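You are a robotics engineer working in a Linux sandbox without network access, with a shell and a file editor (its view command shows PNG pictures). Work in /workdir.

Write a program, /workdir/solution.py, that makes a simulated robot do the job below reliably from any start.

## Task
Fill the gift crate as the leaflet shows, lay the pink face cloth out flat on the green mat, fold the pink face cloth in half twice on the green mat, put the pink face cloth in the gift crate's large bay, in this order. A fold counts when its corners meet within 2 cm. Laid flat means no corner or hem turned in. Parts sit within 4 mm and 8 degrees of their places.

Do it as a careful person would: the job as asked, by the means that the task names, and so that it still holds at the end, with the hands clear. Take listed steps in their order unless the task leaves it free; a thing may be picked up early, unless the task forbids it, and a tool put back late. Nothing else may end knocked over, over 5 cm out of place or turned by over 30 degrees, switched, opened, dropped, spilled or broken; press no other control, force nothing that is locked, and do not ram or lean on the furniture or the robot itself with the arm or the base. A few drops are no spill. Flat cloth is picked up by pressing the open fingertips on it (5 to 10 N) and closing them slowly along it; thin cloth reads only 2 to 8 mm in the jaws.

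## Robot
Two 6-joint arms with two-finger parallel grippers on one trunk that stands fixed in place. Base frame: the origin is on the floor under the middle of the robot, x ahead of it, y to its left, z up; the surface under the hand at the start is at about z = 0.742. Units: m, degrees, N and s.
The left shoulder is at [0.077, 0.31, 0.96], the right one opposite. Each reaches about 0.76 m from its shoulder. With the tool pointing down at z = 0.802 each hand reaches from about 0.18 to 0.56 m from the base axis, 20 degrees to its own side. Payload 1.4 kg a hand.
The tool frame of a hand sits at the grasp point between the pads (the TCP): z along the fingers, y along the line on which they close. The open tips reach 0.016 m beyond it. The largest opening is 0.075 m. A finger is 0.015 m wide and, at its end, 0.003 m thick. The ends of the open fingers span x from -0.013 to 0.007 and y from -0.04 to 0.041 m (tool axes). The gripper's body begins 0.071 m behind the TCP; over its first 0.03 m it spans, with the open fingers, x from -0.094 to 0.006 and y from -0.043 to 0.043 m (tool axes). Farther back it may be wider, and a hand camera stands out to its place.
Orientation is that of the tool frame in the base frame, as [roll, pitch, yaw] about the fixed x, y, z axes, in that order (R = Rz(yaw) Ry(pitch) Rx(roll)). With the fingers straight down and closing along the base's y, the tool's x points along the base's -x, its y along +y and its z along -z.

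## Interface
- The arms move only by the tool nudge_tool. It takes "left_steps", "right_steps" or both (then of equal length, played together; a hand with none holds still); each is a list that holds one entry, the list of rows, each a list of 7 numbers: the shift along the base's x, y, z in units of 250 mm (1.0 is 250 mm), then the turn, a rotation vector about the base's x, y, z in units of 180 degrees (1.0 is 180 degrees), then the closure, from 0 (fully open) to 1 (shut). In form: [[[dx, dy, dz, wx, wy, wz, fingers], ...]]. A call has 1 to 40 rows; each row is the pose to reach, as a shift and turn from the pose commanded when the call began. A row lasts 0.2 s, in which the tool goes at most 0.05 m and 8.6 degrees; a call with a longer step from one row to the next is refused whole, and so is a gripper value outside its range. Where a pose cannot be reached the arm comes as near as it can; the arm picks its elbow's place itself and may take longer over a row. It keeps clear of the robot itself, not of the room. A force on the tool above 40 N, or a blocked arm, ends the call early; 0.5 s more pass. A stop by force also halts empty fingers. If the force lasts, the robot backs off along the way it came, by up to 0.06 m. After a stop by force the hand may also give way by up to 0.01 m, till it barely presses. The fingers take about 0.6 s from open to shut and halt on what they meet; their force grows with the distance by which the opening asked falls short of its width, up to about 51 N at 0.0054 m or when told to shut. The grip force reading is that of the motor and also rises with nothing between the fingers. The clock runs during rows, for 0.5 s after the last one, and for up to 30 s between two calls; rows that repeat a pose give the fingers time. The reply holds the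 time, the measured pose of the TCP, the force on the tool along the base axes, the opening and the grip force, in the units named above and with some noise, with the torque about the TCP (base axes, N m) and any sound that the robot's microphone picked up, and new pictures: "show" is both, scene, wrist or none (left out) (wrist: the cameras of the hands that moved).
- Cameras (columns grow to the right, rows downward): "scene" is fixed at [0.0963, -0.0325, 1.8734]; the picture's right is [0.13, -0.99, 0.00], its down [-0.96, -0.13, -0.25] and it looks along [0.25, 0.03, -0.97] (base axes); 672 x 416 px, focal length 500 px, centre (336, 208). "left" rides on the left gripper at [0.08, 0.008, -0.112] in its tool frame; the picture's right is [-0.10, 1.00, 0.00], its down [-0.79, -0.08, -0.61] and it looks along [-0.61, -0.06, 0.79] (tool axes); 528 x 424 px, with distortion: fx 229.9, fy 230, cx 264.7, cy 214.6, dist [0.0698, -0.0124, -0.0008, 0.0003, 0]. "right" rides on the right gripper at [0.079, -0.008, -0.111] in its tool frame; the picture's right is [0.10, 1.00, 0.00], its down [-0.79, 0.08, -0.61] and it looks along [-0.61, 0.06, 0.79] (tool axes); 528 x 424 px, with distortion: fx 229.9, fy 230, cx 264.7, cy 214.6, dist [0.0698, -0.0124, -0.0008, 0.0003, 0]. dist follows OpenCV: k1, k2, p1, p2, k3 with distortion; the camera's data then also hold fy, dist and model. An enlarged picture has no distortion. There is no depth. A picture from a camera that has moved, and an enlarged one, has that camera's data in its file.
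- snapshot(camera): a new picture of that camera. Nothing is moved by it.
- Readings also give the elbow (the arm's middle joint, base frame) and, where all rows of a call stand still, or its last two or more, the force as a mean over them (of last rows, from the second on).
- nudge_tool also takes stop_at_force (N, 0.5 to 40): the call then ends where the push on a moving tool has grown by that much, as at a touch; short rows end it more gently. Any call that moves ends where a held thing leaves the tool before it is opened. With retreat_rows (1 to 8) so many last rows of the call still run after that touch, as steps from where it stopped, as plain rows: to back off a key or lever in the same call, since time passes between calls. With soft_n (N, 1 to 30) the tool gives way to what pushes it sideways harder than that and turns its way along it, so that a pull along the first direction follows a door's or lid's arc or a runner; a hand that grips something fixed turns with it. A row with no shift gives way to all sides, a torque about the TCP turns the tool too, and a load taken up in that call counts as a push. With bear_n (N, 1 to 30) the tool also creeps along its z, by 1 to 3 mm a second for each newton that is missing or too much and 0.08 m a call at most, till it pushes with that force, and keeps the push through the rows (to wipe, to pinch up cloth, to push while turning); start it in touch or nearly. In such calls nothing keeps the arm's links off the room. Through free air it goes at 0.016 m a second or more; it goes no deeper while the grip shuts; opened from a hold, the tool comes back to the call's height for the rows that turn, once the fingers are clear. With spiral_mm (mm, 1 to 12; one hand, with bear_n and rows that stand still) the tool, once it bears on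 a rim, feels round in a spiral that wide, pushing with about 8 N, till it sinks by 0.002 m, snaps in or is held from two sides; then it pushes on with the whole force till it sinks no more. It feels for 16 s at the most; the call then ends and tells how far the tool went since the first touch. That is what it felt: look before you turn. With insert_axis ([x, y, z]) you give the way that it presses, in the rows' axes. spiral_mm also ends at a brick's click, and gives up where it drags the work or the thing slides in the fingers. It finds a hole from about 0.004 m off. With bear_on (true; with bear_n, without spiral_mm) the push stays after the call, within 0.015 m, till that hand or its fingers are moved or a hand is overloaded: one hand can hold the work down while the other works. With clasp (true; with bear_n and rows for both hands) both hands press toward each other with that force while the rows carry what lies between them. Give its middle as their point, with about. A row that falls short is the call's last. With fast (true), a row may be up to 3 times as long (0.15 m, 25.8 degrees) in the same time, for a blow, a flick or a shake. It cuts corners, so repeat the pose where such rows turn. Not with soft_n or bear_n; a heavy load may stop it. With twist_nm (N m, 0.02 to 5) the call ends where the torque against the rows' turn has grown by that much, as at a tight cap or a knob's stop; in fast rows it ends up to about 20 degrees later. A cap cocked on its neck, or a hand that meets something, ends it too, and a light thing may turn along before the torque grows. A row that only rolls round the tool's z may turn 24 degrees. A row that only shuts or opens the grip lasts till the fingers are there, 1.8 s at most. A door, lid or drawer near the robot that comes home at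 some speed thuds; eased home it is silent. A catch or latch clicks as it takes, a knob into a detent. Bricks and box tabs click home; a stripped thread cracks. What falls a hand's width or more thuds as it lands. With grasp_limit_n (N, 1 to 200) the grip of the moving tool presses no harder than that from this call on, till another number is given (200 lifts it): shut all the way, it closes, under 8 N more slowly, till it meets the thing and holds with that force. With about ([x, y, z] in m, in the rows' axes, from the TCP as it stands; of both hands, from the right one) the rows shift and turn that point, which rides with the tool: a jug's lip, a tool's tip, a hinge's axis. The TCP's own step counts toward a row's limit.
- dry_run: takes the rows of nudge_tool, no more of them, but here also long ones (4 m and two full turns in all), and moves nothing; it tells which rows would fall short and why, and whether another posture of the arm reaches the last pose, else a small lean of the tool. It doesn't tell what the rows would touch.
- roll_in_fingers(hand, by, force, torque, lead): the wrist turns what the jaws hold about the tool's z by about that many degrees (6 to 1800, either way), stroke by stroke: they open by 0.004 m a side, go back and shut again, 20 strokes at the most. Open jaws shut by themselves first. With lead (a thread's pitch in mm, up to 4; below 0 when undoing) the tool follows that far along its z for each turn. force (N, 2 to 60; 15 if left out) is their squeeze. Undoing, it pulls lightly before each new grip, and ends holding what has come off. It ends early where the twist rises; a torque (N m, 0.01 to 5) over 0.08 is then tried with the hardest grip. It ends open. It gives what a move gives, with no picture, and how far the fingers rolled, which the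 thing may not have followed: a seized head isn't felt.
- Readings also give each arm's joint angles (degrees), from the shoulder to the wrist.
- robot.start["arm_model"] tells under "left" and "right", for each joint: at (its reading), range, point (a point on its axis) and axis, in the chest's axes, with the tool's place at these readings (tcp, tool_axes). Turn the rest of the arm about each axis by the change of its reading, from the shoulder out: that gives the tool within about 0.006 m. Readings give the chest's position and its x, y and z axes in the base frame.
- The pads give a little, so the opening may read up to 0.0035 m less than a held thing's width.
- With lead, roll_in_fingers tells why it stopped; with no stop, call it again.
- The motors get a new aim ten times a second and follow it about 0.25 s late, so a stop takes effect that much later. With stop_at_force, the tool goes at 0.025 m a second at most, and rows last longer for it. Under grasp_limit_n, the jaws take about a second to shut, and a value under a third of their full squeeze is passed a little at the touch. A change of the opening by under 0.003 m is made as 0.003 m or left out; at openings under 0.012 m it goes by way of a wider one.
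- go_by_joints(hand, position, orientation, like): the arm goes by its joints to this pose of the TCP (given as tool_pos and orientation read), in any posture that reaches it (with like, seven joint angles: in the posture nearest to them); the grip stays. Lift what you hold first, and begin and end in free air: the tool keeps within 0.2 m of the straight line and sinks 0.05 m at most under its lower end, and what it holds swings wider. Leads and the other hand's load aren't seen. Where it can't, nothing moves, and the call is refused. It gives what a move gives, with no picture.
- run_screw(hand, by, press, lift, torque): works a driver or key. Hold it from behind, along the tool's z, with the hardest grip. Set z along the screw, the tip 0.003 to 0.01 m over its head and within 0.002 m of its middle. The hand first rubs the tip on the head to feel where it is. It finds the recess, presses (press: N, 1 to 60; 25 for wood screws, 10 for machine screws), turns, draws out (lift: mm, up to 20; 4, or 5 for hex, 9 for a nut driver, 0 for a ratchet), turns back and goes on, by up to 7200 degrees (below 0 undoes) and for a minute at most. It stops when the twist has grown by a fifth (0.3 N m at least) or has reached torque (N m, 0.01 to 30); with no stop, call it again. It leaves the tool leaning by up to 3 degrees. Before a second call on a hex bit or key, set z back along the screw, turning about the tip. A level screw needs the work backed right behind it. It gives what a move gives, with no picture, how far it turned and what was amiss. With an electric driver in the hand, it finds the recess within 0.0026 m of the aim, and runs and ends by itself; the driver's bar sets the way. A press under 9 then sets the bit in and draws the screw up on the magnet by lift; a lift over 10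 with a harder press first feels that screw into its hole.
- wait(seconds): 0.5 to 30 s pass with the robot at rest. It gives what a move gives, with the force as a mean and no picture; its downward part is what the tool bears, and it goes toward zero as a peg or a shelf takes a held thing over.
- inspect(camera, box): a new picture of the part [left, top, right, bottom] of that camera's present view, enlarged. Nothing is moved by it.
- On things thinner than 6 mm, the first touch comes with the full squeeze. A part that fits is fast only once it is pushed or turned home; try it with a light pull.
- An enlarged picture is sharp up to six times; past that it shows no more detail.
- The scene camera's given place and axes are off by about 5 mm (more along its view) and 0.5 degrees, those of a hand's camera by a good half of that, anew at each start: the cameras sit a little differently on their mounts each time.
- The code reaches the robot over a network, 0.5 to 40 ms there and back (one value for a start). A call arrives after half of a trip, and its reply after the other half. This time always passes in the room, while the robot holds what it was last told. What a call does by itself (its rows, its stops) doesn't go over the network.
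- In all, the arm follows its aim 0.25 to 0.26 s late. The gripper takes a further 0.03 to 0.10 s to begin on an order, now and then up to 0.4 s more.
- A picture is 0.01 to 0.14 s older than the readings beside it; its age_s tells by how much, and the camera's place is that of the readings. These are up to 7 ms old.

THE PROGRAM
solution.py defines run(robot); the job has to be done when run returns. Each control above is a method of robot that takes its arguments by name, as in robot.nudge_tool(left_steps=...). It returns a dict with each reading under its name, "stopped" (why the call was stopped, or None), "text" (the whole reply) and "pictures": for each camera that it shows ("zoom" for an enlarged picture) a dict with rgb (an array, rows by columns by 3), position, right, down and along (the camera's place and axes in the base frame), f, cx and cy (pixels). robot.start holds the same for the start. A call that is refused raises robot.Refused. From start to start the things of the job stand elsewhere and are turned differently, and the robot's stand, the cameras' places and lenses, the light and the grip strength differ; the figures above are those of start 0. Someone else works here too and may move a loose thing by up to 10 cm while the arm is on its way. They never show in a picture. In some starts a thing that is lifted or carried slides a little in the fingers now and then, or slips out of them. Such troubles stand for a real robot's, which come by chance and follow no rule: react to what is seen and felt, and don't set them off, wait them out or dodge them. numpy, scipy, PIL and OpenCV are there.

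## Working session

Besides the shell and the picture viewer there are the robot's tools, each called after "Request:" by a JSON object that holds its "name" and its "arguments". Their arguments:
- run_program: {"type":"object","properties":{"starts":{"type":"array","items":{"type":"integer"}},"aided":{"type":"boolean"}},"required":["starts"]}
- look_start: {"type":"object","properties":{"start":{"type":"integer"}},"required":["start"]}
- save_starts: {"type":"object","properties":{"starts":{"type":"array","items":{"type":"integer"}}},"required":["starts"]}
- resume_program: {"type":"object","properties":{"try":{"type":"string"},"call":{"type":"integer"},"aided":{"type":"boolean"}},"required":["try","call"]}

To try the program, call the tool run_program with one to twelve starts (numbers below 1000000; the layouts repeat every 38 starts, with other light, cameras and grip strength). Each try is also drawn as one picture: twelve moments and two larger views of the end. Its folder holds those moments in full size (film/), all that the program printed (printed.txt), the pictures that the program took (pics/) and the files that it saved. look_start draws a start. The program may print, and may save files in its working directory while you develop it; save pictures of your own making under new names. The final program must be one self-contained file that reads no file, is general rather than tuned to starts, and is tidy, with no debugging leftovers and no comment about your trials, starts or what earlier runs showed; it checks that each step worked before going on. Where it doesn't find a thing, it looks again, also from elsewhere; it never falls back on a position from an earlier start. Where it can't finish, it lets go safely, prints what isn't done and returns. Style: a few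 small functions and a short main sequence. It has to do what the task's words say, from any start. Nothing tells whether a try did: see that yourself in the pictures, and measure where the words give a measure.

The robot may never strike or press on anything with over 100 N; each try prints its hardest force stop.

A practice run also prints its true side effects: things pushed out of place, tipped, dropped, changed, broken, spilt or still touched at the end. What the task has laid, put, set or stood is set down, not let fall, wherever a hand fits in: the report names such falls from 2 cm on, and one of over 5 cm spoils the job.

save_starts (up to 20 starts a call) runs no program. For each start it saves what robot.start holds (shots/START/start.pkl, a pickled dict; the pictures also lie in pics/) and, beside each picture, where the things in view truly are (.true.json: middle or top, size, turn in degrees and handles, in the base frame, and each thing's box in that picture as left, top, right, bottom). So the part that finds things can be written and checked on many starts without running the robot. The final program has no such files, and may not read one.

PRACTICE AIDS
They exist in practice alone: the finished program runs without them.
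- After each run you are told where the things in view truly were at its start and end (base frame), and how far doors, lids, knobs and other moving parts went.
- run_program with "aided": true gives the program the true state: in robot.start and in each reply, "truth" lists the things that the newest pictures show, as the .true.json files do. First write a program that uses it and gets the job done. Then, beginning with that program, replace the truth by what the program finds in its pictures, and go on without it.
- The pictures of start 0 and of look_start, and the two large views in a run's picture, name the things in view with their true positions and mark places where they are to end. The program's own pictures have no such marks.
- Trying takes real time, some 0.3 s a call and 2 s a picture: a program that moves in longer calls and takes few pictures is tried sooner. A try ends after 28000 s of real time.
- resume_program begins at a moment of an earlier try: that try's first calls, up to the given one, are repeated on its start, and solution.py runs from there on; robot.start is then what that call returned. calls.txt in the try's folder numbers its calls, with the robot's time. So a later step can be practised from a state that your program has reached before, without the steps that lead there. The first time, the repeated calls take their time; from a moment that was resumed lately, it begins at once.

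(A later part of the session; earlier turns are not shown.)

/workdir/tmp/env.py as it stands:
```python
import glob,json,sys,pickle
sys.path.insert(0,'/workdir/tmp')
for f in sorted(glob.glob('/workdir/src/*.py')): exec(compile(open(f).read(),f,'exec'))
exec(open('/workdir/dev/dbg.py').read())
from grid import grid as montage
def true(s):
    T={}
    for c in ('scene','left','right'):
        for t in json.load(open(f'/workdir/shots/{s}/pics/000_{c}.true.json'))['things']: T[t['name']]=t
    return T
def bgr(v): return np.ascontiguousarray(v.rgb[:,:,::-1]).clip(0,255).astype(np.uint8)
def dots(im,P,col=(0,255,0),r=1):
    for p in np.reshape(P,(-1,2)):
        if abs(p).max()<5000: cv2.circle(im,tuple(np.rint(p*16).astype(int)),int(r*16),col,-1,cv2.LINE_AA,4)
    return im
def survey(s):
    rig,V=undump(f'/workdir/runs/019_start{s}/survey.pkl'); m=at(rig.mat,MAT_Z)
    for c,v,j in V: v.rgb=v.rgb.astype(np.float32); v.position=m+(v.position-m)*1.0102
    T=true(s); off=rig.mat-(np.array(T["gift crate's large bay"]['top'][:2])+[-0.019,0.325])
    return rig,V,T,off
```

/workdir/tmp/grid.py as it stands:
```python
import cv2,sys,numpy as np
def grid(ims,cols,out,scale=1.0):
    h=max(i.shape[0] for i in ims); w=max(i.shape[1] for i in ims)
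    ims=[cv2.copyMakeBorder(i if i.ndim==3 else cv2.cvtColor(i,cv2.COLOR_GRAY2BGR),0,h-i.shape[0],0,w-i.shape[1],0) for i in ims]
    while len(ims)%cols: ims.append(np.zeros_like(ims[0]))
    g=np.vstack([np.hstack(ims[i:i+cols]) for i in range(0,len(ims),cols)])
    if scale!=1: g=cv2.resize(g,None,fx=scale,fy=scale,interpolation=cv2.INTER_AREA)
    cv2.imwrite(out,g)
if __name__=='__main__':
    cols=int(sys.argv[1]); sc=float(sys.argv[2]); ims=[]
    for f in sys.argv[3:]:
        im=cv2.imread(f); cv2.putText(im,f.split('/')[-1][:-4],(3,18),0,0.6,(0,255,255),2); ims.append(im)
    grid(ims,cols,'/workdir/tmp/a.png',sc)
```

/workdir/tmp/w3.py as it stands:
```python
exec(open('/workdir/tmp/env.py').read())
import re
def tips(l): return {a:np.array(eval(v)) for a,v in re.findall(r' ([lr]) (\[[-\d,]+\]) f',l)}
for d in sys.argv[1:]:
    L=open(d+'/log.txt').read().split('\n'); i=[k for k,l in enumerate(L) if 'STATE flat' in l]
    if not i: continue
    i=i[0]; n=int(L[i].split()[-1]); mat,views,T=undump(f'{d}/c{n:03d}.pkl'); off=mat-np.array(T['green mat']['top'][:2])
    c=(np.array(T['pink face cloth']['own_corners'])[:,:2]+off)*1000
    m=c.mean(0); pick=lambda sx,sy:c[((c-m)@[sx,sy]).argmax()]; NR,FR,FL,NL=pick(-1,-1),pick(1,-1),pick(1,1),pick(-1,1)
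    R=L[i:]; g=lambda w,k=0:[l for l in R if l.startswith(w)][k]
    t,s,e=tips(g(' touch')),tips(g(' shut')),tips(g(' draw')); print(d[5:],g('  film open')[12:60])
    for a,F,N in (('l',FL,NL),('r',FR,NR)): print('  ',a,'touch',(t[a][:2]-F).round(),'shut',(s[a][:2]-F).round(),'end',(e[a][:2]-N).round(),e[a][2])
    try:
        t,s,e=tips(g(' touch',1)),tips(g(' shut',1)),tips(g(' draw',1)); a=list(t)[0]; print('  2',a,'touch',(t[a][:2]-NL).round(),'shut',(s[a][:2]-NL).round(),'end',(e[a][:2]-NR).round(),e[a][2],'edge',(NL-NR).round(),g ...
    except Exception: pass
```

Request:
{"name": "run_program", "arguments": {"starts": [5,8,1,23,9,19,33,14], "aided": true}}

```text
start 5: the program ran to its end; ended at 239 s after 133 calls; force stops 0; side effects: none; picture: runs/030_start5/film.png
truly, at the start (base frame, m): soap dish middle [0.307, 0.153, 0.753], turned -20.0 degrees; round soap middle [0.422, 0.217, 0.752], turned 49.0 degrees; bath oil vial middle [0.338, 0.242, 0.776], turned 86.0 degrees; salt jar middle [0.566, 0.221, 0.773], turned 124.0 degrees; pink face cloth middle [0.436, -0.08, 0.763], its own corners [[0.425, -0.007, 0.746], [0.382, -0.103, 0.745], [0.491, -0.207, 0.745], [0.482, 0.011, 0.747]], 34% lying open; green mat top [0.433, -0.075, 0.742], turned 90.0 degrees; gift crate's large bay top [0.452, -0.4, 0.745], turned 90.0 degrees; green cap middle [0.311, 0.309, 0.753], turned -90.0 degrees; yellow cap middle [0.353, 0.309, 0.753], turned -90.0 degrees; pink cap middle [0.394, 0.309, 0.753], turned -90.0 degrees; pink cap middle [0.311, 0.35, 0.753], turned -90.0 degrees; yellow cap middle [0.353, 0.35, 0.753], turned -90.0 degrees; green cap middle [0.394, 0.35, 0.753], turned -90.0 degrees; cap tray middle [0.353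, 0.35, 0.744], turned -90.0 degrees; yellow cap middle [0.311, 0.392, 0.753], turned -90.0 degrees; green cap middle [0.353, 0.392, 0.753], turned -90.0 degrees
truly, at the end (base frame, m): soap dish middle [0.307, 0.153, 0.753], turned -20.0 degrees; round soap middle [0.422, 0.217, 0.752], turned 49.0 degrees; bath oil vial middle [0.338, 0.242, 0.776], turned 86.0 degrees; salt jar middle [0.566, 0.221, 0.773], turned 124.0 degrees; pink face cloth middle [0.331, -0.123, 0.755], its own corners [[0.271, -0.182, 0.766], [0.272, -0.178, 0.745], [0.265, -0.182, 0.75], [0.265, -0.196, 0.758]], 27% lying open; green mat top [0.433, -0.075, 0.742], turned 90.0 degrees; gift crate's large bay top [0.452, -0.4, 0.745], turned 90.0 degrees; gift crate middle [0.408, -0.4, 0.756], turned -90.0 degrees; yellow cap middle [0.311, 0.392, 0.753], turned -90.0 degrees; green cap middle [0.353, 0.392, 0.753], turned -90.0 degrees; mint lip balm middle [0.372, 0.704, 0.776], turned -40.0 degrees; pink cap middle [0.311, 0.35, 0.753], turned -90.0 degrees; pink cap middle [0.394, 0.392, 0.753], turned -90.0 degrees; yellow cap middle [0.353, 0.35, 0.753], turned -90.0 degrees; lip balm display middle [0.463, 0.55, 0.782], turned -90.0 degrees; cap tray middle [0.353, 0.35, 0.744], turned -90.0 degrees
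truly, parts that move: brown soap box left front ear turns from 90 (shut) to 0 (open) degrees: 0 at the start, 0 to 0 on the way, 0 at the end; brown soap box left side turns from 90 (shut) to 0 (open) degrees: 0 at the start, 0 to 0 on the way, 0 at the end; brown soap box inner wall turns from 90 (shut) to 0 (open) degrees: 0 at the start, 0 to 0 on the way, 0 at the end; brown soap box front wall turns from 90 (shut) to 0 (open) degrees: -0 at the start, -0 to -0 on the way, -0 at the end; brown soap box left back ear turns from 90 (shut) to 0 (open) degrees: 0 at the start, 0 to 0 on the way, 0 at the end; brown soap box wall top turns from 90 (shut) to 0 (open) degrees: 0 at the start, 0 to 0 on the way, 0 at the end

start 8: the program ran to its end; ended at 148 s after 70 calls; force stops 1, the hardest at 40 N; side effects: none; picture: runs/030_start8/film.png
truly, at the start (base frame, m): soap dish middle [0.407, 0.204, 0.753], turned 116.0 degrees; round soap middle [0.756, 0.125, 0.752], turned -179.0 degrees; bath oil vial middle [0.496, 0.268, 0.776], turned -126.0 degrees; salt jar middle [0.567, 0.231, 0.773], turned 65.0 degrees; pink face cloth middle [0.471, -0.034, 0.761], its own corners [[0.468, 0.029, 0.748], [0.404, -0.033, 0.745], [0.483, -0.179, 0.745], [0.564, 0.024, 0.749]], 38% lying open; green mat top [0.483, -0.025, 0.742], turned 90.0 degrees; gift crate's large bay top [0.502, -0.35, 0.745], turned 90.0 degrees; yellow cap middle [0.362, 0.441, 0.753], turned -90.0 degrees; pink cap middle [0.362, 0.4, 0.753], turned -90.0 degrees; green cap middle [0.362, 0.359, 0.753], turned -90.0 degrees; green cap middle [0.403, 0.441, 0.753], turned -90.0 degrees; yellow cap middle [0.403, 0.4, 0.753], turned -90.0 degrees; yellow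 cap middle [0.403, 0.359, 0.753], turned -90.0 degrees; cap tray middle [0.403, 0.4, 0.744], turned -90.0 degrees; pink cap middle [0.444, 0.441, 0.753], turned -90.0 degrees; green cap middle [0.444, 0.4, 0.753], turned -90.0 degrees
truly, at the end (base frame, m): soap dish middle [0.407, 0.204, 0.753], turned 116.0 degrees; round soap middle [0.756, 0.125, 0.752], turned -179.0 degrees; salt jar middle [0.567, 0.231, 0.773], turned 65.0 degrees; pink face cloth middle [0.463, -0.034, 0.745], its own corners [[0.349, 0.112, 0.745], [0.32, -0.154, 0.745], [0.585, -0.174, 0.745], [0.6, 0.088, 0.75]], 99% lying open; green mat top [0.483, -0.025, 0.742], turned 90.0 degrees; gift leaflet middle [0.785, -0.167, 0.873], turned -90.0 degrees; gift crate middle [0.458, -0.35, 0.756], turned -90.0 degrees; pink cap middle [0.444, 0.359, 0.753], turned -90.0 degrees; display sign middle [0.558, 0.4, 0.78], turned -90.0 degrees; yellow cap middle [0.403, 0.359, 0.753], turned -90.0 degrees; sign rest middle [0.558, 0.4, 0.749], turned -90.0 degrees; green cap middle [0.444, 0.4, 0.753], turned -90.0 degrees; green cap middle [0.362, 0.359, 0.753], turned -90.0 degrees; yellow cap middle [0.403, 0.4, 0.753], turned -90.0 degrees; cap tray middle [0.403, 0.4, 0.744], turned -90.0 degrees; pink cap middle [0.362, 0.4, 0.753], turned -90.0 degrees
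truly, parts that move: brown soap box left front ear turns from 90 (shut) to 0 (open) degrees: 0 at the start, 0 to 0 on the way, 0 at the end; brown soap box inner wall turns from 90 (shut) to 0 (open) degrees: 0 at the start, 0 to 0 on the way, 0 at the end; brown soap box wall top turns from 90 (shut) to 0 (open) degrees: 0 at the start, 0 to 0 on the way, 0 at the end; brown soap box left side turns from 90 (shut) to 0 (open) degrees: 0 at the start, 0 to 0 on the way, 0 at the end; brown soap box front wall turns from 90 (shut) to 0 (open) degrees: -0 at the start, -0 to -0 on the way, -0 at the end

start 1: the program ran to its end; ended at 305 s after 163 calls; force stops 0; side effects: none; picture: runs/030_start1/film.png
truly, at the start (base frame, m): soap dish middle [0.284, 0.406, 0.751], turned 164.0 degrees; round soap middle [0.631, 0.337, 0.752], turned 53.0 degrees; bath oil vial middle [0.45, 0.37, 0.776], turned 106.0 degrees; salt jar middle [0.522, 0.416, 0.773], turned -43.0 degrees; pink face cloth middle [0.4, 0.176, 0.764], its own corners [[0.397, 0.252, 0.748], [0.355, 0.16, 0.745], [0.445, 0.049, 0.745], [0.462, 0.257, 0.747]], 32% lying open; green mat top [0.383, 0.125, 0.742], turned 90.0 degrees; gift crate's large bay top [0.402, -0.2, 0.745], turned 90.0 degrees; pink cap middle [0.344, 0.509, 0.753], turned -90.0 degrees; yellow cap middle [0.303, 0.509, 0.753], turned -90.0 degrees; green cap middle [0.262, 0.509, 0.753], turned -90.0 degrees; gift crate middle [0.358, -0.2, 0.756], turned -90.0 degrees; display sign middle [0.458, 0.55, 0.78], turned -90.0 degrees; green cap middle [0.344, 0.55, 0.753], turned -90.0 degrees; yellow cap middle [0.303, 0.55, 0.753], turned -90.0 degrees; cap tray middle [0.303, 0.55, 0.744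], turned -90.0 degrees; pink cap middle [0.262, 0.55, 0.753], turned -90.0 degrees
truly, at the end (base frame, m): soap dish middle [0.284, 0.406, 0.751], turned 164.0 degrees; round soap middle [0.631, 0.337, 0.752], turned 53.0 degrees; bath oil vial middle [0.45, 0.37, 0.776], turned 106.0 degrees; salt jar middle [0.522, 0.416, 0.773], turned -43.0 degrees; pink face cloth middle [0.401, -0.216, 0.757], its own corners [[0.337, -0.26, 0.768], [0.345, -0.285, 0.748], [0.342, -0.291, 0.761], [0.338, -0.278, 0.76]], 28% lying open; green mat top [0.383, 0.125, 0.742], turned 90.0 degrees; gift crate's large bay top [0.402, -0.2, 0.745], turned 90.0 degrees; pink cap middle [0.262, 0.55, 0.753], turned -90.0 degrees; green cap middle [0.262, 0.509, 0.753], turned -90.0 degrees; yellow cap middle [0.262, 0.591, 0.753], turned -90.0 degrees; yellow cap middle [0.303, 0.55, 0.753], turned -90.0 degrees; yellow cap middle [0.303, 0.509, 0.753], turned -90.0 degrees; green cap middle [0.303, 0.591, 0.753], turned -90.0 degrees; brown soap box left front ear middle [0.271, -0.509, 0.741], turned to 0.0 degrees (shut 90.0, open 0.0); cap tray middle [0.303, 0.55, 0.744], turned -90.0 degrees; green cap middle [0.344, 0.55, 0.753], turned -90.0 degrees
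truly, parts that move: brown soap box inner wall turns from 90 (shut) to 0 (open) degrees: 0 at the start, 0 to 0 on the way, 0 at the end; brown soap box left side turns from 90 (shut) to 0 (open) degrees: 0 at the start, 0 to 0 on the way, 0 at the end; brown soap box left back ear turns from 90 (shut) to 0 (open) degrees: 0 at the start, 0 to 0 on the way, 0 at the end; brown soap box right side turns from 90 (shut) to 0 (open) degrees: 0 at the start, 0 to 0 on the way, 0 at the end; brown soap box back wall turns from 90 (shut) to 0 (open) degrees: -0 at the start, -0 to -0 on the way, -0 at the end; brown soap box left lid wing turns from 90 (shut) to 0 (open) degrees: 0 at the start, 0 to 0 on the way, 0 at the end; brown soap box right back ear turns from 90 (shut) to 0 (open) degrees: 0 at the start, 0 to 0 on the way, 0 at the end; brown soap box lid turns from 90 (shut) to 0 (open) degrees: 0 at the start, 0 to 0 on the way, 0 at the end

start 23: the program ran to its end; ended at 277 s after 153 calls; force stops 0; side effects: none; picture: runs/030_start23/film.png
truly, at the start (base frame, m): soap dish middle [0.228, 0.139, 0.751], turned -101.0 degrees; round soap middle [0.514, 0.202, 0.752], turned 40.0 degrees; bath oil vial middle [0.424, 0.142, 0.776], turned 58.0 degrees; salt jar middle [0.566, 0.107, 0.773], turned 82.0 degrees; pink face cloth middle [0.359, -0.088, 0.761], its own corners [[0.335, -0.013, 0.751], [0.302, -0.114, 0.745], [0.419, -0.215, 0.745], [0.399, 0.002, 0.749]], 36% lying open; green mat top [0.333, -0.125, 0.742], turned 90.0 degrees; gift crate's large bay top [0.352, -0.45, 0.745], turned 90.0 degrees; pink cap middle [0.294, 0.341, 0.753], turned -90.0 degrees; green cap middle [0.253, 0.341, 0.753], turned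 -90.0 degrees; lip balm display middle [0.363, 0.5, 0.782], turned -90.0 degrees; yellow cap middle [0.212, 0.341, 0.753], turned -90.0 degrees; green cap middle [0.294, 0.3, 0.753], turned -90.0 degrees; yellow cap middle [0.253, 0.3, 0.753], turned -90.0 degrees; display sign middle [0.408, 0.3, 0.78], turned -90.0 degrees; pink cap middle [0.212, 0.3, 0.753], turned -90.0 degrees; cap tray middle [0.253, 0.3, 0.744], turned -90.0 degrees
truly, at the end (base frame, m): soap dish middle [0.228, 0.139, 0.751], turned -101.0 degrees; round soap middle [0.514, 0.202, 0.752], turned 40.0 degrees; bath oil vial middle [0.424, 0.142, 0.776], turned 58.0 degrees; salt jar middle [0.566, 0.107, 0.773], turned 82.0 degrees; pink face cloth middle [0.345, -0.46, 0.757], its own corners [[0.294, -0.511, 0.768], [0.291, -0.529, 0.748], [0.287, -0.533, 0.754], [0.291, -0.532, 0.762]], 27% lying open; green mat top [0.333, -0.125, 0.742], turned 90.0 degrees; gift crate's large bay top [0.352, -0.45, 0.745], turned 90.0 degrees; mint lip balm middle [0.272, 0.654, 0.776], turned -40.0 degrees; gift crate middle [0.308, -0.45, 0.756], turned -90.0 degrees; rose lip balm middle [0.318, 0.654, 0.776], turned -40.0 degrees; lavender soap middle [0.268, -0.645, 0.752], turned -86.0 degrees; lip balm display middle [0.363, 0.5, 0.782], turned -90.0 degrees; honey lip balm middle [0.272, 0.7, 0.776], turned -90.0 degrees; honey lip balm middle [0.364, 0.654, 0.776], turned 10.0 degrees; filling block middle [0.318, 0.7, 0.75], turned -90.0 degrees; rose lip balm middle [0.364, 0.7, 0.776], turned 10.0 degrees
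truly, parts that move: brown soap box left side turns from 90 (shut) to 0 (open) degrees: 0 at the start, 0 to 0 on the way, 0 at the end; brown soap box left front ear turns from 90 (shut) to 0 (open) degrees: 0 at the start, 0 to 0 on the way, 0 at the end; brown soap box left back ear turns from 90 (shut) to 0 (open) degrees: 0 at the start, 0 to 0 on the way, 0 at the end; brown soap box front wall turns from 90 (shut) to 0 (open) degrees: -0 at the start, -0 to -0 on the way, -0 at the end; brown soap box wall top turns from 90 (shut) to 0 (open) degrees: 0 at the start, 0 to 0 on the way, 0 at the end; brown soap box inner wall turns from 90 (shut) to 0 (open) degrees: 0 at the start, 0 to 0 on the way, 0 at the end

start 9: the program ran to its end; ended at 349 s after 188 calls; force stops 0; side effects: none; picture: runs/030_start9/film.png
truly, at the start (base frame, m): soap dish middle [0.24, 0.313, 0.751], turned -13.0 degrees; round soap middle [0.482, 0.246, 0.753], turned 59.0 degrees; bath oil vial middle [0.689, 0.262, 0.776], turned -5.0 degrees; salt jar middle [0.618, 0.141, 0.773], turned 86.0 degrees; pink face cloth middle [0.418, -0.018, 0.762], its own corners [[0.422, 0.049, 0.745], [0.362, -0.03, 0.745], [0.447, -0.151, 0.745], [0.501, 0.052, 0.746]], 34% lying open; green mat top [0.383, 0.025, 0.742], turned 90.0 degrees; gift crate's large bay top [0.402, -0.3, 0.745], turned 90.0 degrees; pink cap middle [0.344, 0.409, 0.753], turned -90.0 degrees; yellow cap middle [0.303, 0.409, 0.753], turned -90.0 degrees; green cap middle [0.262, 0.409, 0.753], turned -90.0 degrees; green cap middle [0.344, 0.45, 0.753], turned -90.0 degrees; yellow cap middle [0.303, 0.45, 0.753], turned -90.0 degrees; display sign middle [0.458, 0.45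, 0.78], turned -90.0 degrees; cap tray middle [0.303, 0.45, 0.744], turned -90.0 degrees; gift crate middle [0.358, -0.3, 0.756], turned -90.0 degrees; sign rest middle [0.458, 0.45, 0.749], turned -90.0 degrees
truly, at the end (base frame, m): soap dish middle [0.24, 0.313, 0.751], turned -13.0 degrees; round soap middle [0.482, 0.246, 0.753], turned 59.0 degrees; bath oil vial middle [0.689, 0.262, 0.776], turned -5.0 degrees; salt jar middle [0.618, 0.141, 0.773], turned 86.0 degrees; pink face cloth middle [0.408, -0.295, 0.761], its own corners [[0.343, -0.357, 0.759], [0.439, -0.344, 0.748], [0.34, -0.348, 0.748], [0.332, -0.368, 0.748]], 27% lying open; green mat top [0.383, 0.025, 0.742], turned 90.0 degrees; gift crate's large bay top [0.402, -0.3, 0.745], turned 90.0 degrees; yellow cap middle [0.262, 0.491, 0.753], turned -90.0 degrees; green cap middle [0.303, 0.491, 0.753], turned -90.0 degrees; pink cap middle [0.262, 0.45, 0.753], turned -90.0 degrees; lavender soap middle [0.318, -0.495, 0.752], turned -86.0 degrees; yellow cap middle [0.303, 0.45, 0.753], turned -90.0 degrees; brown soap box left front ear middle [0.271, -0.609, 0.741], turned to 0.0 degrees (shut 90.0, open 0.0); pink cap middle [0.344, 0.491, 0.753], turned -90.0 degrees; green cap middle [0.262, 0.409, 0.753], turned -90.0 degrees; cap tray middle [0.303, 0.45, 0.744], turned -90.0 degrees
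truly, parts that move: brown soap box left side turns from 90 (shut) to 0 (open) degrees: 0 at the start, 0 to 0 on the way, 0 at the end; brown soap box left back ear turns from 90 (shut) to 0 (open) degrees: 0 at the start, 0 to 0 on the way, 0 at the end; brown soap box back wall turns from 90 (shut) to 0 (open) degrees: -0 at the start, -0 to -0 on the way, -0 at the end; brown soap box left lid wing turns from 90 (shut) to 0 (open) degrees: 0 at the start, 0 to 0 on the way, 0 at the end; brown soap box right side turns from 90 (shut) to 0 (open) degrees: 0 at the start, 0 to 0 on the way, 0 at the end; brown soap box left front ear turns from 90 (shut) to 0 (open) degrees: 0 at the start, 0 to 0 on the way, 0 at the end; brown soap box inner wall turns from 90 (shut) to 0 (open) degrees: 0 at the start, 0 to 0 on the way, 0 at the end; brown soap box front wall turns from 90 (shut) to 0 (open) degrees: -0 at the start, -0 to -0 on the way, -0 at the end

start 19: the program ran to its end; ended at 335 s after 169 calls; force stops 0; side effects: none; picture: runs/030_start19/film.png
truly, at the start (base frame, m): soap dish middle [0.288, 0.101, 0.753], turned -29.0 degrees; round soap middle [0.477, 0.146, 0.752], turned 31.0 degrees; bath oil vial middle [0.378, 0.13, 0.776], turned 152.0 degrees; salt jar middle [0.308, 0.19, 0.773], turned 4.0 degrees; pink face cloth middle [0.447, -0.162, 0.762], its own corners [[0.442, -0.089, 0.745], [0.39, -0.164, 0.745], [0.485, -0.302, 0.745], [0.504, -0.086, 0.747]], 36% lying open; gift crate's large bay top [0.452, -0.45, 0.745], turned 90.0 degrees; yellow cap middle [0.312, 0.341, 0.753], turned -90.0 degrees; green cap middle [0.353, 0.341, 0.753], turned -90.0 degrees; pink cap middle [0.312, 0.3,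 0.753], turned -90.0 degrees; pink cap middle [0.394, 0.341, 0.753], turned -90.0 degrees; yellow cap middle [0.353, 0.3, 0.753], turned -90.0 degrees; cap tray middle [0.353, 0.3, 0.744], turned -90.0 degrees; green cap middle [0.394, 0.3, 0.753], turned -90.0 degrees; green cap middle [0.312, 0.259, 0.753], turned -90.0 degrees; yellow cap middle [0.353, 0.259, 0.753], turned -90.0 degrees; pink cap middle [0.394, 0.259, 0.753], turned -90.0 degrees
truly, at the end (base frame, m): soap dish middle [0.288, 0.101, 0.753], turned -29.0 degrees; round soap middle [0.477, 0.146, 0.752], turned 31.0 degrees; bath oil vial middle [0.378, 0.13, 0.776], turned 152.0 degrees; salt jar middle [0.308, 0.19, 0.773], turned 4.0 degrees; pink face cloth middle [0.474, -0.208, 0.76], its own corners [[0.476, -0.158, 0.745], [0.424, -0.207, 0.745], [0.529, -0.326, 0.745], [0.511, -0.09, 0.748]], 40% lying open; green mat top [0.433, -0.125, 0.742], turned 90.0 degrees; gift crate's large bay top [0.452, -0.452, 0.745], turned 89.0 degrees; mint lip balm middle [0.372, 0.654, 0.776], turned -40.0 degrees; lavender soap middle [0.368, -0.645, 0.752], turned -86.0 degrees; gift crate middle [0.408, -0.452, 0.756], turned -91.0 degrees; yellow cap middle [0.312, 0.341, 0.753], turned -90.0 degrees; rose lip balm middle [0.418, 0.654, 0.776], turned -40.0 degrees; honey lip balm middle [0.372, 0.7, 0.776], turned -90.0 degrees; green cap middle [0.353, 0.341, 0.753], turned -90.0 degrees; lip balm display middle [0.463, 0.5, 0.782], turned -90.0 degrees; pink cap middle [0.312, 0.3, 0.753], turned -90.0 degrees
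truly, parts that move: brown soap box left front ear turns from 90 (shut) to 0 (open) degrees: 0 at the start, 0 to 0 on the way, 0 at the end; brown soap box left side turns from 90 (shut) to 0 (open) degrees: 0 at the start, 0 to 0 on the way, 0 at the end; brown soap box inner wall turns from 90 (shut) to 0 (open) degrees: 0 at the start, 0 to 0 on the way, 0 at the end; brown soap box front wall turns from 90 (shut) to 0 (open) degrees: -0 at the start, -0 to -0 on the way, -0 at the end; brown soap box left back ear turns from 90 (shut) to 0 (open) degrees: 0 at the start, 0 to 0 on the way, 0 at the end

start 33: the program ran to its end; ended at 269 s after 157 calls; force stops 0; side effects: none; picture: runs/030_start33/film.png
truly, at the start (base frame, m): soap dish middle [0.242, -0.017, 0.751], turned 75.0 degrees; round soap middle [0.348, -0.019, 0.752], turned -78.0 degrees; bath oil vial middle [0.686, -0.092, 0.776], turned 169.0 degrees; salt jar middle [0.489, 0.018, 0.773], turned 175.0 degrees; pink face cloth middle [0.404, -0.218, 0.763], its own corners [[0.381, -0.143, 0.751], [0.354, -0.247, 0.745], [0.472, -0.34, 0.745], [0.444, -0.123, 0.747]], 34% lying open; green mat top [0.383, -0.275, 0.742], turned 90.0 degrees; gift crate's large bay top [0.402, -0.6, 0.745], turned 90.0 degrees; lip balm display middle [0.413, 0.35, 0.782], turned -90.0 degrees; mint lip balm middle [0.322, 0.504, 0.776], turned -40.0 degrees; rose lip balm middle [0.368, 0.504, 0.776], turned -40.0 degrees; green cap middle [0.303, 0.191, 0.753], turned -90.0 degrees; pink cap middle [0.344, 0.191, 0.753], turned -90.0 degrees; yellow cap middle [0.262, 0.191, 0.753], turned -90.0 degrees; honey lip balm middle [0.414, 0.504, 0.776], turned 10.0 degrees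; honey lip balm middle [0.322, 0.55, 0.776], turned -90.0 degrees; yellow cap middle [0.303, 0.15, 0.753], turned -90.0 degrees
truly, at the end (base frame, m): soap dish middle [0.242, -0.017, 0.751], turned 75.0 degrees; round soap middle [0.348, -0.019, 0.752], turned -78.0 degrees; bath oil vial middle [0.686, -0.092, 0.776], turned 169.0 degrees; salt jar middle [0.49, 0.019, 0.773], turned 175.0 degrees; pink face cloth middle [0.403, -0.606, 0.758], its own corners [[0.352, -0.669, 0.763], [0.361, -0.665, 0.748], [0.349, -0.669, 0.748], [0.337, -0.682, 0.748]], 27% lying open; green mat top [0.383, -0.275, 0.742], turned 90.0 degrees; gift crate's large bay top [0.402, -0.6, 0.745], turned 90.0 degrees; honey lip balm middle [0.322, 0.55, 0.776], turned -90.0 degrees; mint lip balm middle [0.322, 0.504, 0.776], turned -40.0 degrees; rose lip balm middle [0.368, 0.504, 0.776], turned -40.0 degrees; gift crate middle [0.358, -0.6, 0.756], turned -90.0 degrees; honey lip balm middle [0.368, 0.596, 0.776], turned -40.0 degrees; filling block middle [0.368, 0.55, 0.75], turned -90.0 degrees; rose lip balm middle [0.414, 0.55, 0.776], turned 10.0 degrees; honey lip balm middle [0.414, 0.504, 0.776], turned 10.0 degrees; lip balm display middle [0.413, 0.35, 0.782], turned -90.0 degrees

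start 14: the program ran to its end; ended at 298 s after 158 calls; force stops 0; side effects: none; picture: runs/030_start14/film.png
truly, at the start (base frame, m): soap dish middle [0.356, 0.192, 0.753], turned -3.0 degrees; round soap middle [0.636, 0.268, 0.752], turned -169.0 degrees; bath oil vial middle [0.466, 0.24, 0.776], turned -80.0 degrees; salt jar middle [0.329, 0.283, 0.773], turned -90.0 degrees; pink face cloth middle [0.448, 0.005, 0.763], its own corners [[0.437, 0.08, 0.748], [0.395, -0.017, 0.745], [0.501, -0.124, 0.745], [0.498, 0.094, 0.747]], 34% lying open; green mat top [0.433, -0.025, 0.742], turned 90.0 degrees; gift crate's large bay top [0.452, -0.35, 0.745], turned 90.0 degrees; yellow cap middle [0.353, 0.359, 0.753], turned -90.0 degrees; pink cap middle [0.394, 0.359, 0.753], turned -90.0 degrees; green cap middle [0.312, 0.359, 0.753], turned -90.0 degrees; yellow cap middle [0.353, 0.4, 0.753], turned -90.0 degrees; green cap middle [0.394, 0.4, 0.753], turned -90.0 degrees; pink cap middle [0.312, 0.4, 0.753], turned -90.0 degrees; cap tray middle [0.353, 0.4, 0.744], turned -90.0 degrees; gift crate middle [0.408, -0.35, 0.756], turned -90.0 degrees; display sign middle [0.508, 0.4, 0.78], turned -90.0 degrees
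truly, at the end (base frame, m): soap dish middle [0.356, 0.192, 0.753], turned -3.0 degrees; round soap middle [0.636, 0.268, 0.752], turned -169.0 degrees; bath oil vial middle [0.466, 0.24, 0.776], turned -80.0 degrees; salt jar middle [0.329, 0.283, 0.773], turned -90.0 degrees; pink face cloth middle [0.44, -0.365, 0.759], its own corners [[0.385, -0.425, 0.766], [0.392, -0.437, 0.748], [0.392, -0.429, 0.753], [0.391, -0.441, 0.757]], 26% lying open; green mat top [0.433, -0.025, 0.742], turned 90.0 degrees; gift crate's large bay top [0.452, -0.35, 0.745], turned 90.0 degrees; yellow cap middle [0.312, 0.441, 0.753], turned -90.0 degrees; lavender soap middle [0.368, -0.545, 0.752], turned -86.0 degrees; green cap middle [0.353, 0.441, 0.753], turned -90.0 degrees; pink cap middle [0.312, 0.4, 0.753], turned -90.0 degrees; brown soap box left front ear middle [0.321, -0.659, 0.741], turned to 0.0 degrees (shut 90.0, open 0.0); yellow cap middle [0.353, 0.4, 0.753], turned -90.0 degrees; pink cap middle [0.394, 0.441, 0.753], turned -90.0 degrees; green cap middle [0.312, 0.359, 0.753], turned -90.0 degrees; cap tray middle [0.353, 0.4, 0.744], turned -90.0 degrees
truly, parts that move: brown soap box left front ear turns from 90 (shut) to 0 (open) degrees: 0 at the start, 0 to 0 on the way, 0 at the end; brown soap box left side turns from 90 (shut) to 0 (open) degrees: 0 at the start, 0 to 0 on the way, 0 at the end; brown soap box inner wall turns from 90 (shut) to 0 (open) degrees: 0 at the start, 0 to 0 on the way, 0 at the end; brown soap box wall top turns from 90 (shut) to 0 (open) degrees: 0 at the start, 0 to 0 on the way, 0 at the end; brown soap box front wall turns from 90 (shut) to 0 (open) degrees: -0 at the start, -0 to -0 on the way, -0 at the end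; brown soap box left back ear turns from 90 (shut) to 0 (open) degrees: 0 at the start, 0 to 0 on the way, 0 at the end; brown soap box back wall turns from 90 (shut) to 0 (open) degrees: -0 at the start, -0 to -0 on the way, -0 at the end; brown soap box right side turns from 90 (shut) to 0 (open) degrees: 0 at the start, 0 to 0 on the way, 0 at the end
```

```bash
cd /workdir; for s in 5 8 1 23 9 19 33 14; do echo == $s; tmp/L $s 'CLOTH|film (open|bay)|shut|moved|TEXT' 40 400 | sed -e 's/.*CLOTH \([0-9.]* [A-Z]*\).*| open/C \1/' -e 's/ c1\[[-0-9,]*\]//' -e 's/ f\[[-0-9,]*\]//g' -e 's/top //' | grep -v 'film open' | cut -c1-130; done
```

```text
== 5
C 0.330  0.34 0.802 30[57,18] 21[109,-104] 01[43,96] 32[-9,218]
 shut  l [476,-33,746] gap4.3 r [493,-179,748] gap4.3
C 1.076 FLAT 1.0 0.753 d [267,374,264,261,371,263]
 shut  l [520,46,746] gap3.7 r [498,-165,747] gap3.4
C 0.550  0.52 0.76 30[-8,-6] 21[-4,-3] 01[14,266] 32[10,263]
  TEXT 105 nudge_tool right hand out of reach, approached as far as the arm can: row 11 (row 11: joint 4 at its end (1 is at the s
 shut  r [334,61,749] gap11.8
C 0.267  0.27 0.778 30[-6,-14] 21[-7,-4] 01[-1,-4] 32[0,-14] MAX 19
133   239 cloth has moved
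== 8
C 0.380  0.38 0.797 30[96,-5] 21[79,-146] 01[64,62] 32[81,203]
 shut  l [573,-9,745] gap6.1 r [521,-154,746] gap3.6
C 1.050 FLAT 0.99 0.754 d [268,371,252,266,370,262]
  TEXT 65 nudge_tool stopped in row 2 (left hand): the force on the tool passed its limit at 40 N (the readings are from after the
 shut stopped in row 1 (right hand): the force on the tool changed by as muc l [590,70,753] gap40.1 r [595,-160,807] gap39.9
== 1
C 0.305  0.32 0.801 30[65,5] 21[90,-111] 01[42,92] 32[17,208]
 shut  l [451,232,747] gap4.6 r [453,88,746] gap2.3
C 1.057 FLAT 1.0 0.75 d [265,377,266,260,365,259]
 shut  l [506,233,746] gap4.2 r [500,22,747] gap3.4
C 0.537  0.5 0.763 30[-3,-10] 21[-3,-6] 01[-2,265] 32[-2,261]
 shut  l [324,229,749] gap6.5
C 0.271  0.27 0.775 30[-5,-13] 21[-6,-5] 01[-5,0] 32[-4,-8] MAX 16
 shut  r [326,54,752] gap11.0
  film bay 0.19 0.817 30[16,-41] 21[-12,-1] 01[-29,38] 32[-1,-2] MAX 48
C 0.254  0.28 0.775 30[1,-18] 21[-3,-6] 01[-8,25] 32[-4,13] MAX 31
== 23
C 0.362  0.36 0.799 30[64,15] 21[117,-101] 01[33,101] 32[-20,217]
 shut  l [405,-40,747] gap4.2 r [426,-186,746] gap3.6
C 1.077 FLAT 1.0 0.751 d [266,375,266,262,372,262]
 shut  l [493,34,742] gap4.0 r [484,-180,746] gap3.6
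C 0.554  0.53 0.76 30[-13,-11] 21[-7,-6] 01[14,267] 32[8,262]
  TEXT 105 nudge_tool right hand out of reach, approached as far as the arm can: row 12 (row 12: joint 4 at its end (1 is at the s
 shut  r [308,39,747] gap8.6
C 0.279  0.28 0.779 30[-9,-16] 21[-9,-6] 01[1,-9] 32[1,-19] MAX 26
 shut  r [300,-160,751] gap11.0
  film bay 0.2 0.816 30[11,-36] 21[-7,-2] 01[-7,24] 32[11,-10] MAX 38
C 0.268  0.27 0.775 30[-3,-21] 21[-4,-4] 01[3,18] 32[4,1] MAX 23
== 9
C 0.328  0.34 0.801 30[79,3] 21[85,-121] 01[60,79] 32[54,203]
 shut stopped in row 2 (right hand): the force on the tool changed by as muc l [481,31,760] gap50.2 r [453,-121,748] gap50.0
C 0.321  0.34 0.801 30[79,3] 21[97,-114] 01[60,79] 32[42,196]
 shut  l [495,34,746] gap2.5 r [466,-123,747] gap2.2
C 1.051 FLAT 0.99 0.754 d [268,379,265,261,362,253]
 shut  l [496,172,744] gap3.8 r [491,-34,748] gap3.6
C 0.551  0.52 0.76 30[-15,-6] 21[-6,-4] 01[-1,267] 32[-10,265]
 shut  l [310,180,748] gap7.6
C 0.291  0.3 0.774 30[-17,-8] 21[-8,-4] 01[1,-18] 32[-8,-22] MAX 31
 shut  r [309,-13,752] gap8.8
  film bay 0.21 0.803 30[4,-18] 21[-84,-2] 01[-85,-1] 32[3,-17] MAX 85
C 0.252  0.27 0.786 30[-11,-11] 21[-99,-4] 01[-96,-13] 32[-8,-20]
== 19
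C 0.353  0.36 0.798 30[62,3] 21[95,-138] 01[52,75] 32[19,216]
 shut stopped in row 2 (right hand): the force on the tool changed by as muc l [402,-85,765] gap49.9 r [490,-263,749] gap50.2
C 0.370  0.37 0.796 30[51,21] 21[85,-125] 01[55,72] 32[21,218]
 shut stopped in row 2 (right hand): the force on the tool changed by as muc l [402,-99,762] gap32.6 r [489,-277,749] gap32.8
C 0.387  0.38 0.799 30[43,45] 21[92,-123] 01[58,56] 32[9,224]
 shut stopped in row 2 (right hand): the force on the tool changed by as muc l [426,-131,761] gap49.8 r [499,-275,749] gap49.8
C 0.395  0.39 0.8 30[44,60] 21[99,-121] 01[48,54] 32[-7,235]
C 0.405  0.39 0.8 30[44,60] 21[99,-121] 01[48,54] 32[-7,235]
 shut stopped in row 2 (right hand): the force on the tool changed by as muc l [418,-151,763] gap32.6 r [516,-296,750] gap32.8
C 0.398  0.4 0.8 30[35,68] 21[105,-119] 01[52,49] 32[-18,236]
C 0.407  0.4 0.8 30[35,68] 21[105,-119] 01[52,49] 32[-18,236]
== 33
C 0.339  0.34 0.798 30[63,20] 21[118,-93] 01[27,104] 32[-28,217]
 shut  l [447,-160,747] gap4.3 r [465,-301,747] gap3.5
C 1.060 FLAT 1.0 0.753 d [267,377,263,258,366,262]
 shut  l [509,-105,750] gap4.3 r [500,-326,748] gap3.9
C 0.547  0.52 0.773 30[-15,-22] 21[-9,-7] 01[-6,264] 32[-12,249]
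 shut  r [323,-113,749] gap7.0
C 0.280  0.29 0.775 30[-19,-8] 21[-12,-8] 01[-4,-17] 32[-11,-17] MAX 34
 shut  r [323,-309,753] gap11.7
  film bay 0.2 0.8 30[9,-19] 21[-10,-6] 01[-16,0] 32[3,-13] MAX 21
C 0.287  0.27 0.777 30[-15,-13] 21[-12,-4] 01[-9,-4] 32[-12,-13] MAX 29
== 14
C 0.336  0.34 0.8 30[61,14] 21[106,-107] 01[42,97] 32[-3,218]
 shut  l [497,55,743] gap4.5 r [513,-93,747] gap3.1
C 1.059 FLAT 1.0 0.753 d [266,369,260,262,372,259]
 shut  l [527,68,745] gap4.2 r [516,-143,747] gap3.6
C 0.532  0.52 0.762 30[4,-5] 21[-3,0] 01[7,267] 32[14,262]
  TEXT 105 nudge_tool right hand out of reach, approached as far as the arm can: row 11 (row 11: the arm can't take that pose from
  TEXT 106 nudge_tool right hand out of reach, approached as far as the arm can: row 4 (row 4: joint 4 at its end (1 is at the sho
 shut  r [349,70,749] gap10.9
C 0.262  0.27 0.776 30[-1,-12] 21[-5,0] 01[-6,-5] 32[-2,-17] MAX 18
 shut  r [350,-136,752] gap11.5
  film bay 0.19 0.819 30[21,-32] 21[-8,1] 01[-18,24] 32[11,-9] MAX 38
C 0.245  0.26 0.779 30[6,-16] 21[0,8] 01[-7,12] 32[-1,-12] MAX 17
```

```bash
cd /workdir && python3 tmp/w3.py runs/030_start{5,1,23,9,33,14} 2>&1 | cut -c1-150; grep -h -A1 'first' runs/030_start{5,23,9}/log.txt | grep -v '^--' | cut -c1-120; sed -n '62,70p' runs/030_start8/calls.txt | cut -c1-150; python3 tmp/grid.py 3 0.8 runs/030_start8/film/11* runs/030_start19/c022.png runs/030_start1/s0[4-9]*.png
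```

```text
030_start5 0.52 0.76 30[-8,-6] 21[-4,-3] 01[14,266] 32[10,2
   l touch [ -5. -20.] shut [-16. -24.] end [129. -37.] 824
   r touch [-9. 19.] shut [-19.  27.] end [129.  12.] 826
  2 r touch [ 60. -19.] shut [ 61. -31.] end [37. 13.] 765 edge [ 16. 267.]  30[-6,-14] 21[-7,-4] 01[-1,-4] 32[0,-14] c1
030_start1 0.5 0.763 30[-3,-10] 21[-3,-6] 01[-2,265] 32[-2,
   l touch [ -9. -18.] shut [-21. -21.] end [130. -35.] 826
   r touch [-7. 19.] shut [-17.  27.] end [130.  11.] 824
  2 l touch [ 61. -21.] shut [ 62. -44.] end [ 39. 234.] 765 edge [  5. 265.]  30[-5,-13] 21[-6,-5] 01[-5,0] 32[-4,-8] c1[
030_start23 0.53 0.76 30[-13,-11] 21[-7,-6] 01[14,267] 32[8,
   l touch [-10. -17.] shut [-21. -22.] end [130. -32.] 824
   r touch [-7. 19.] shut [-16.  26.] end [134.  12.] 825
  2 r touch [ 59. -21.] shut [ 59. -34.] end [36. 14.] 765 edge [ 11. 266.]  30[-9,-16] 21[-9,-6] 01[1,-9] 32[1,-19] c1[
030_start9 0.52 0.76 30[-15,-6] 21[-6,-4] 01[-1,267] 32[-10
   l touch [-10. -19.] shut [-19. -22.] end [131. -39.] 825
   r touch [-9. 18.] shut [-18.  25.] end [131.  13.] 825
  2 l touch [ 60. -20.] shut [ 59. -38.] end [ 37. 237.] 764 edge [  3. 268.] 30[-17,-8] 21[-8,-4] 01[1,-18] 32[-8,-22] c1
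030_start33 0.51 0.771 30[29,-40] 21[-9,-7] 01[-2,265] 32[36
   l touch [-11. -10.] shut [-18. -18.] end [128. -31.] 819
   r touch [-12.  18.] shut [-23.  23.] end [131.  18.] 826
  2 r touch [ 58. -18.] shut [ 59. -38.] end [41. 14.] 765 edge [ -1. 267.]  30[-15,-12] 21[-12,-8] 01[-2,-14] 32[-5,-18
030_start14 0.52 0.762 30[4,-5] 21[-3,0] 01[7,267] 32[14,262
   l touch [-10. -17.] shut [-20. -24.] end [126. -30.] 823
   r touch [-12.  17.] shut [-21.  24.] end [129.  15.] 825
  2 r touch [ 61. -18.] shut [ 62. -34.] end [38. 15.] 764 edge [ 12. 266.]  30[-1,-12] 21[-4,0] 01[-4,-3] 32[-1,-15] c1
  first  l [301,60,767] f[2,-2,0] gap3.7 r [293,-162,766] f[2,1,-1] gap3.3
 draw  l [302,60,765] f[2,-2,-1] gap3.7 r [294,-162,765] f[1,0,-1] gap3.3
  first  r [319,-150,778] f[2,1,-1] gap6.9
 draw  r [320,-151,776] f[1,1,-1] gap6.7
  first  l [277,41,769] f[0,0,2] gap3.8 r [269,-179,769] f[0,0,1] gap3.4
 draw  l [282,42,765] f[-2,1,0] gap3.8 r [274,-179,765] f[-3,0,1] gap3.4
  first  r [298,-166,778] f[0,0,2] gap7.6
 draw  r [300,-165,777] f[-2,0,1] gap7.6
  first  l [280,184,767] f[3,-1,-1] gap3.7 r [284,-32,766] f[2,2,0] gap3.6
 draw  l [285,187,764] f[-1,-1,0] gap3.7 r [286,-36,765] f[0,1,1] gap3.6
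  first  l [308,-15,779] f[-3,4,1] gap7.3
 draw  l [307,-18,777] f[-1,1,2] gap7.3
62 140.3 s wait
63 140.3 s inspect
64 140.4 s inspect
65 141.3 s nudge_tool
66 143.4 s nudge_tool
67 144.5 s nudge_tool
68 146.4 s nudge_tool
69 146.4 s inspect
70 148.2 s nudge_tool
```

View /workdir/tmp/a.png

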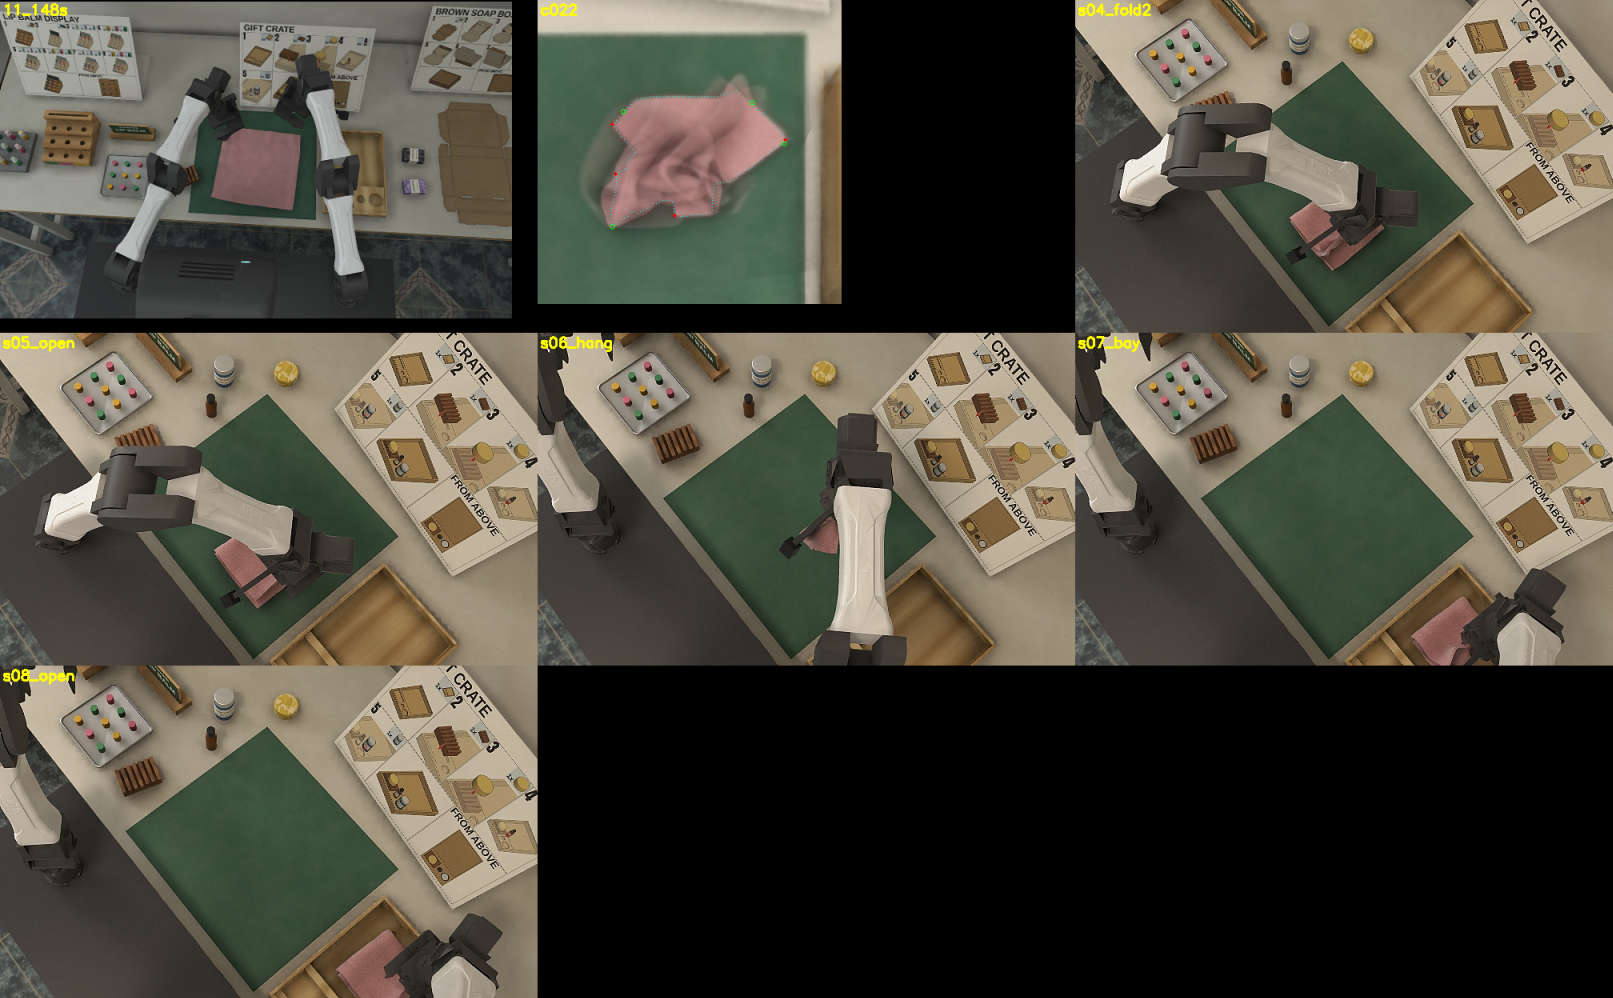

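```bash
cd /workdir && ls runs/030_start8/pics | tail -12 | tr '\n' ' '; tail -8 runs/030_start8/log.txt | cut -c1-330; python3 tmp/grid.py 2 1.1 $(ls runs/030_start8/pics/*.png | tail -4)
```

```text
069_zoom.json 069_zoom.png 072_zoom.json 072_zoom.png 077_zoom.json 077_zoom.png 079_zoom.json 079_zoom.png 080_zoom.json 080_zoom.png 086_zoom.json 086_zoom.png  draw  l [572,46,771] f[-5,1,0] gap4.8 r [571,-147,771] f[-4,0,1] gap3.4
  film open 0.99 0.754 d [268,371,252,266,370,262]
 57   128 CLOTH 1.050 FLAT [266,260,254,264] [369,369] mid [-20,-11] | open 0.99 top 0.754 d [268,371,252,266,370,262]
STATE flat call 57
  TEXT 65 nudge_tool stopped in row 2 (left hand): the force on the tool passed its limit at 40 N (the readings are from after the stop); the commanded pose is now the measured one
 touch  l [590,70,753] f[-1,0,-1] gap40.1 r [595,-160,807] f[0,0,-2] gap39.9
 shut stopped in row 1 (right hand): the force on the tool changed by as muc l [590,70,753] f[-1,0,-1] gap40.1 r [595,-160,807] f[0,0,-2] gap39.9
  film open 0.99 0.754 d [268,371,252,266,370,262]
```

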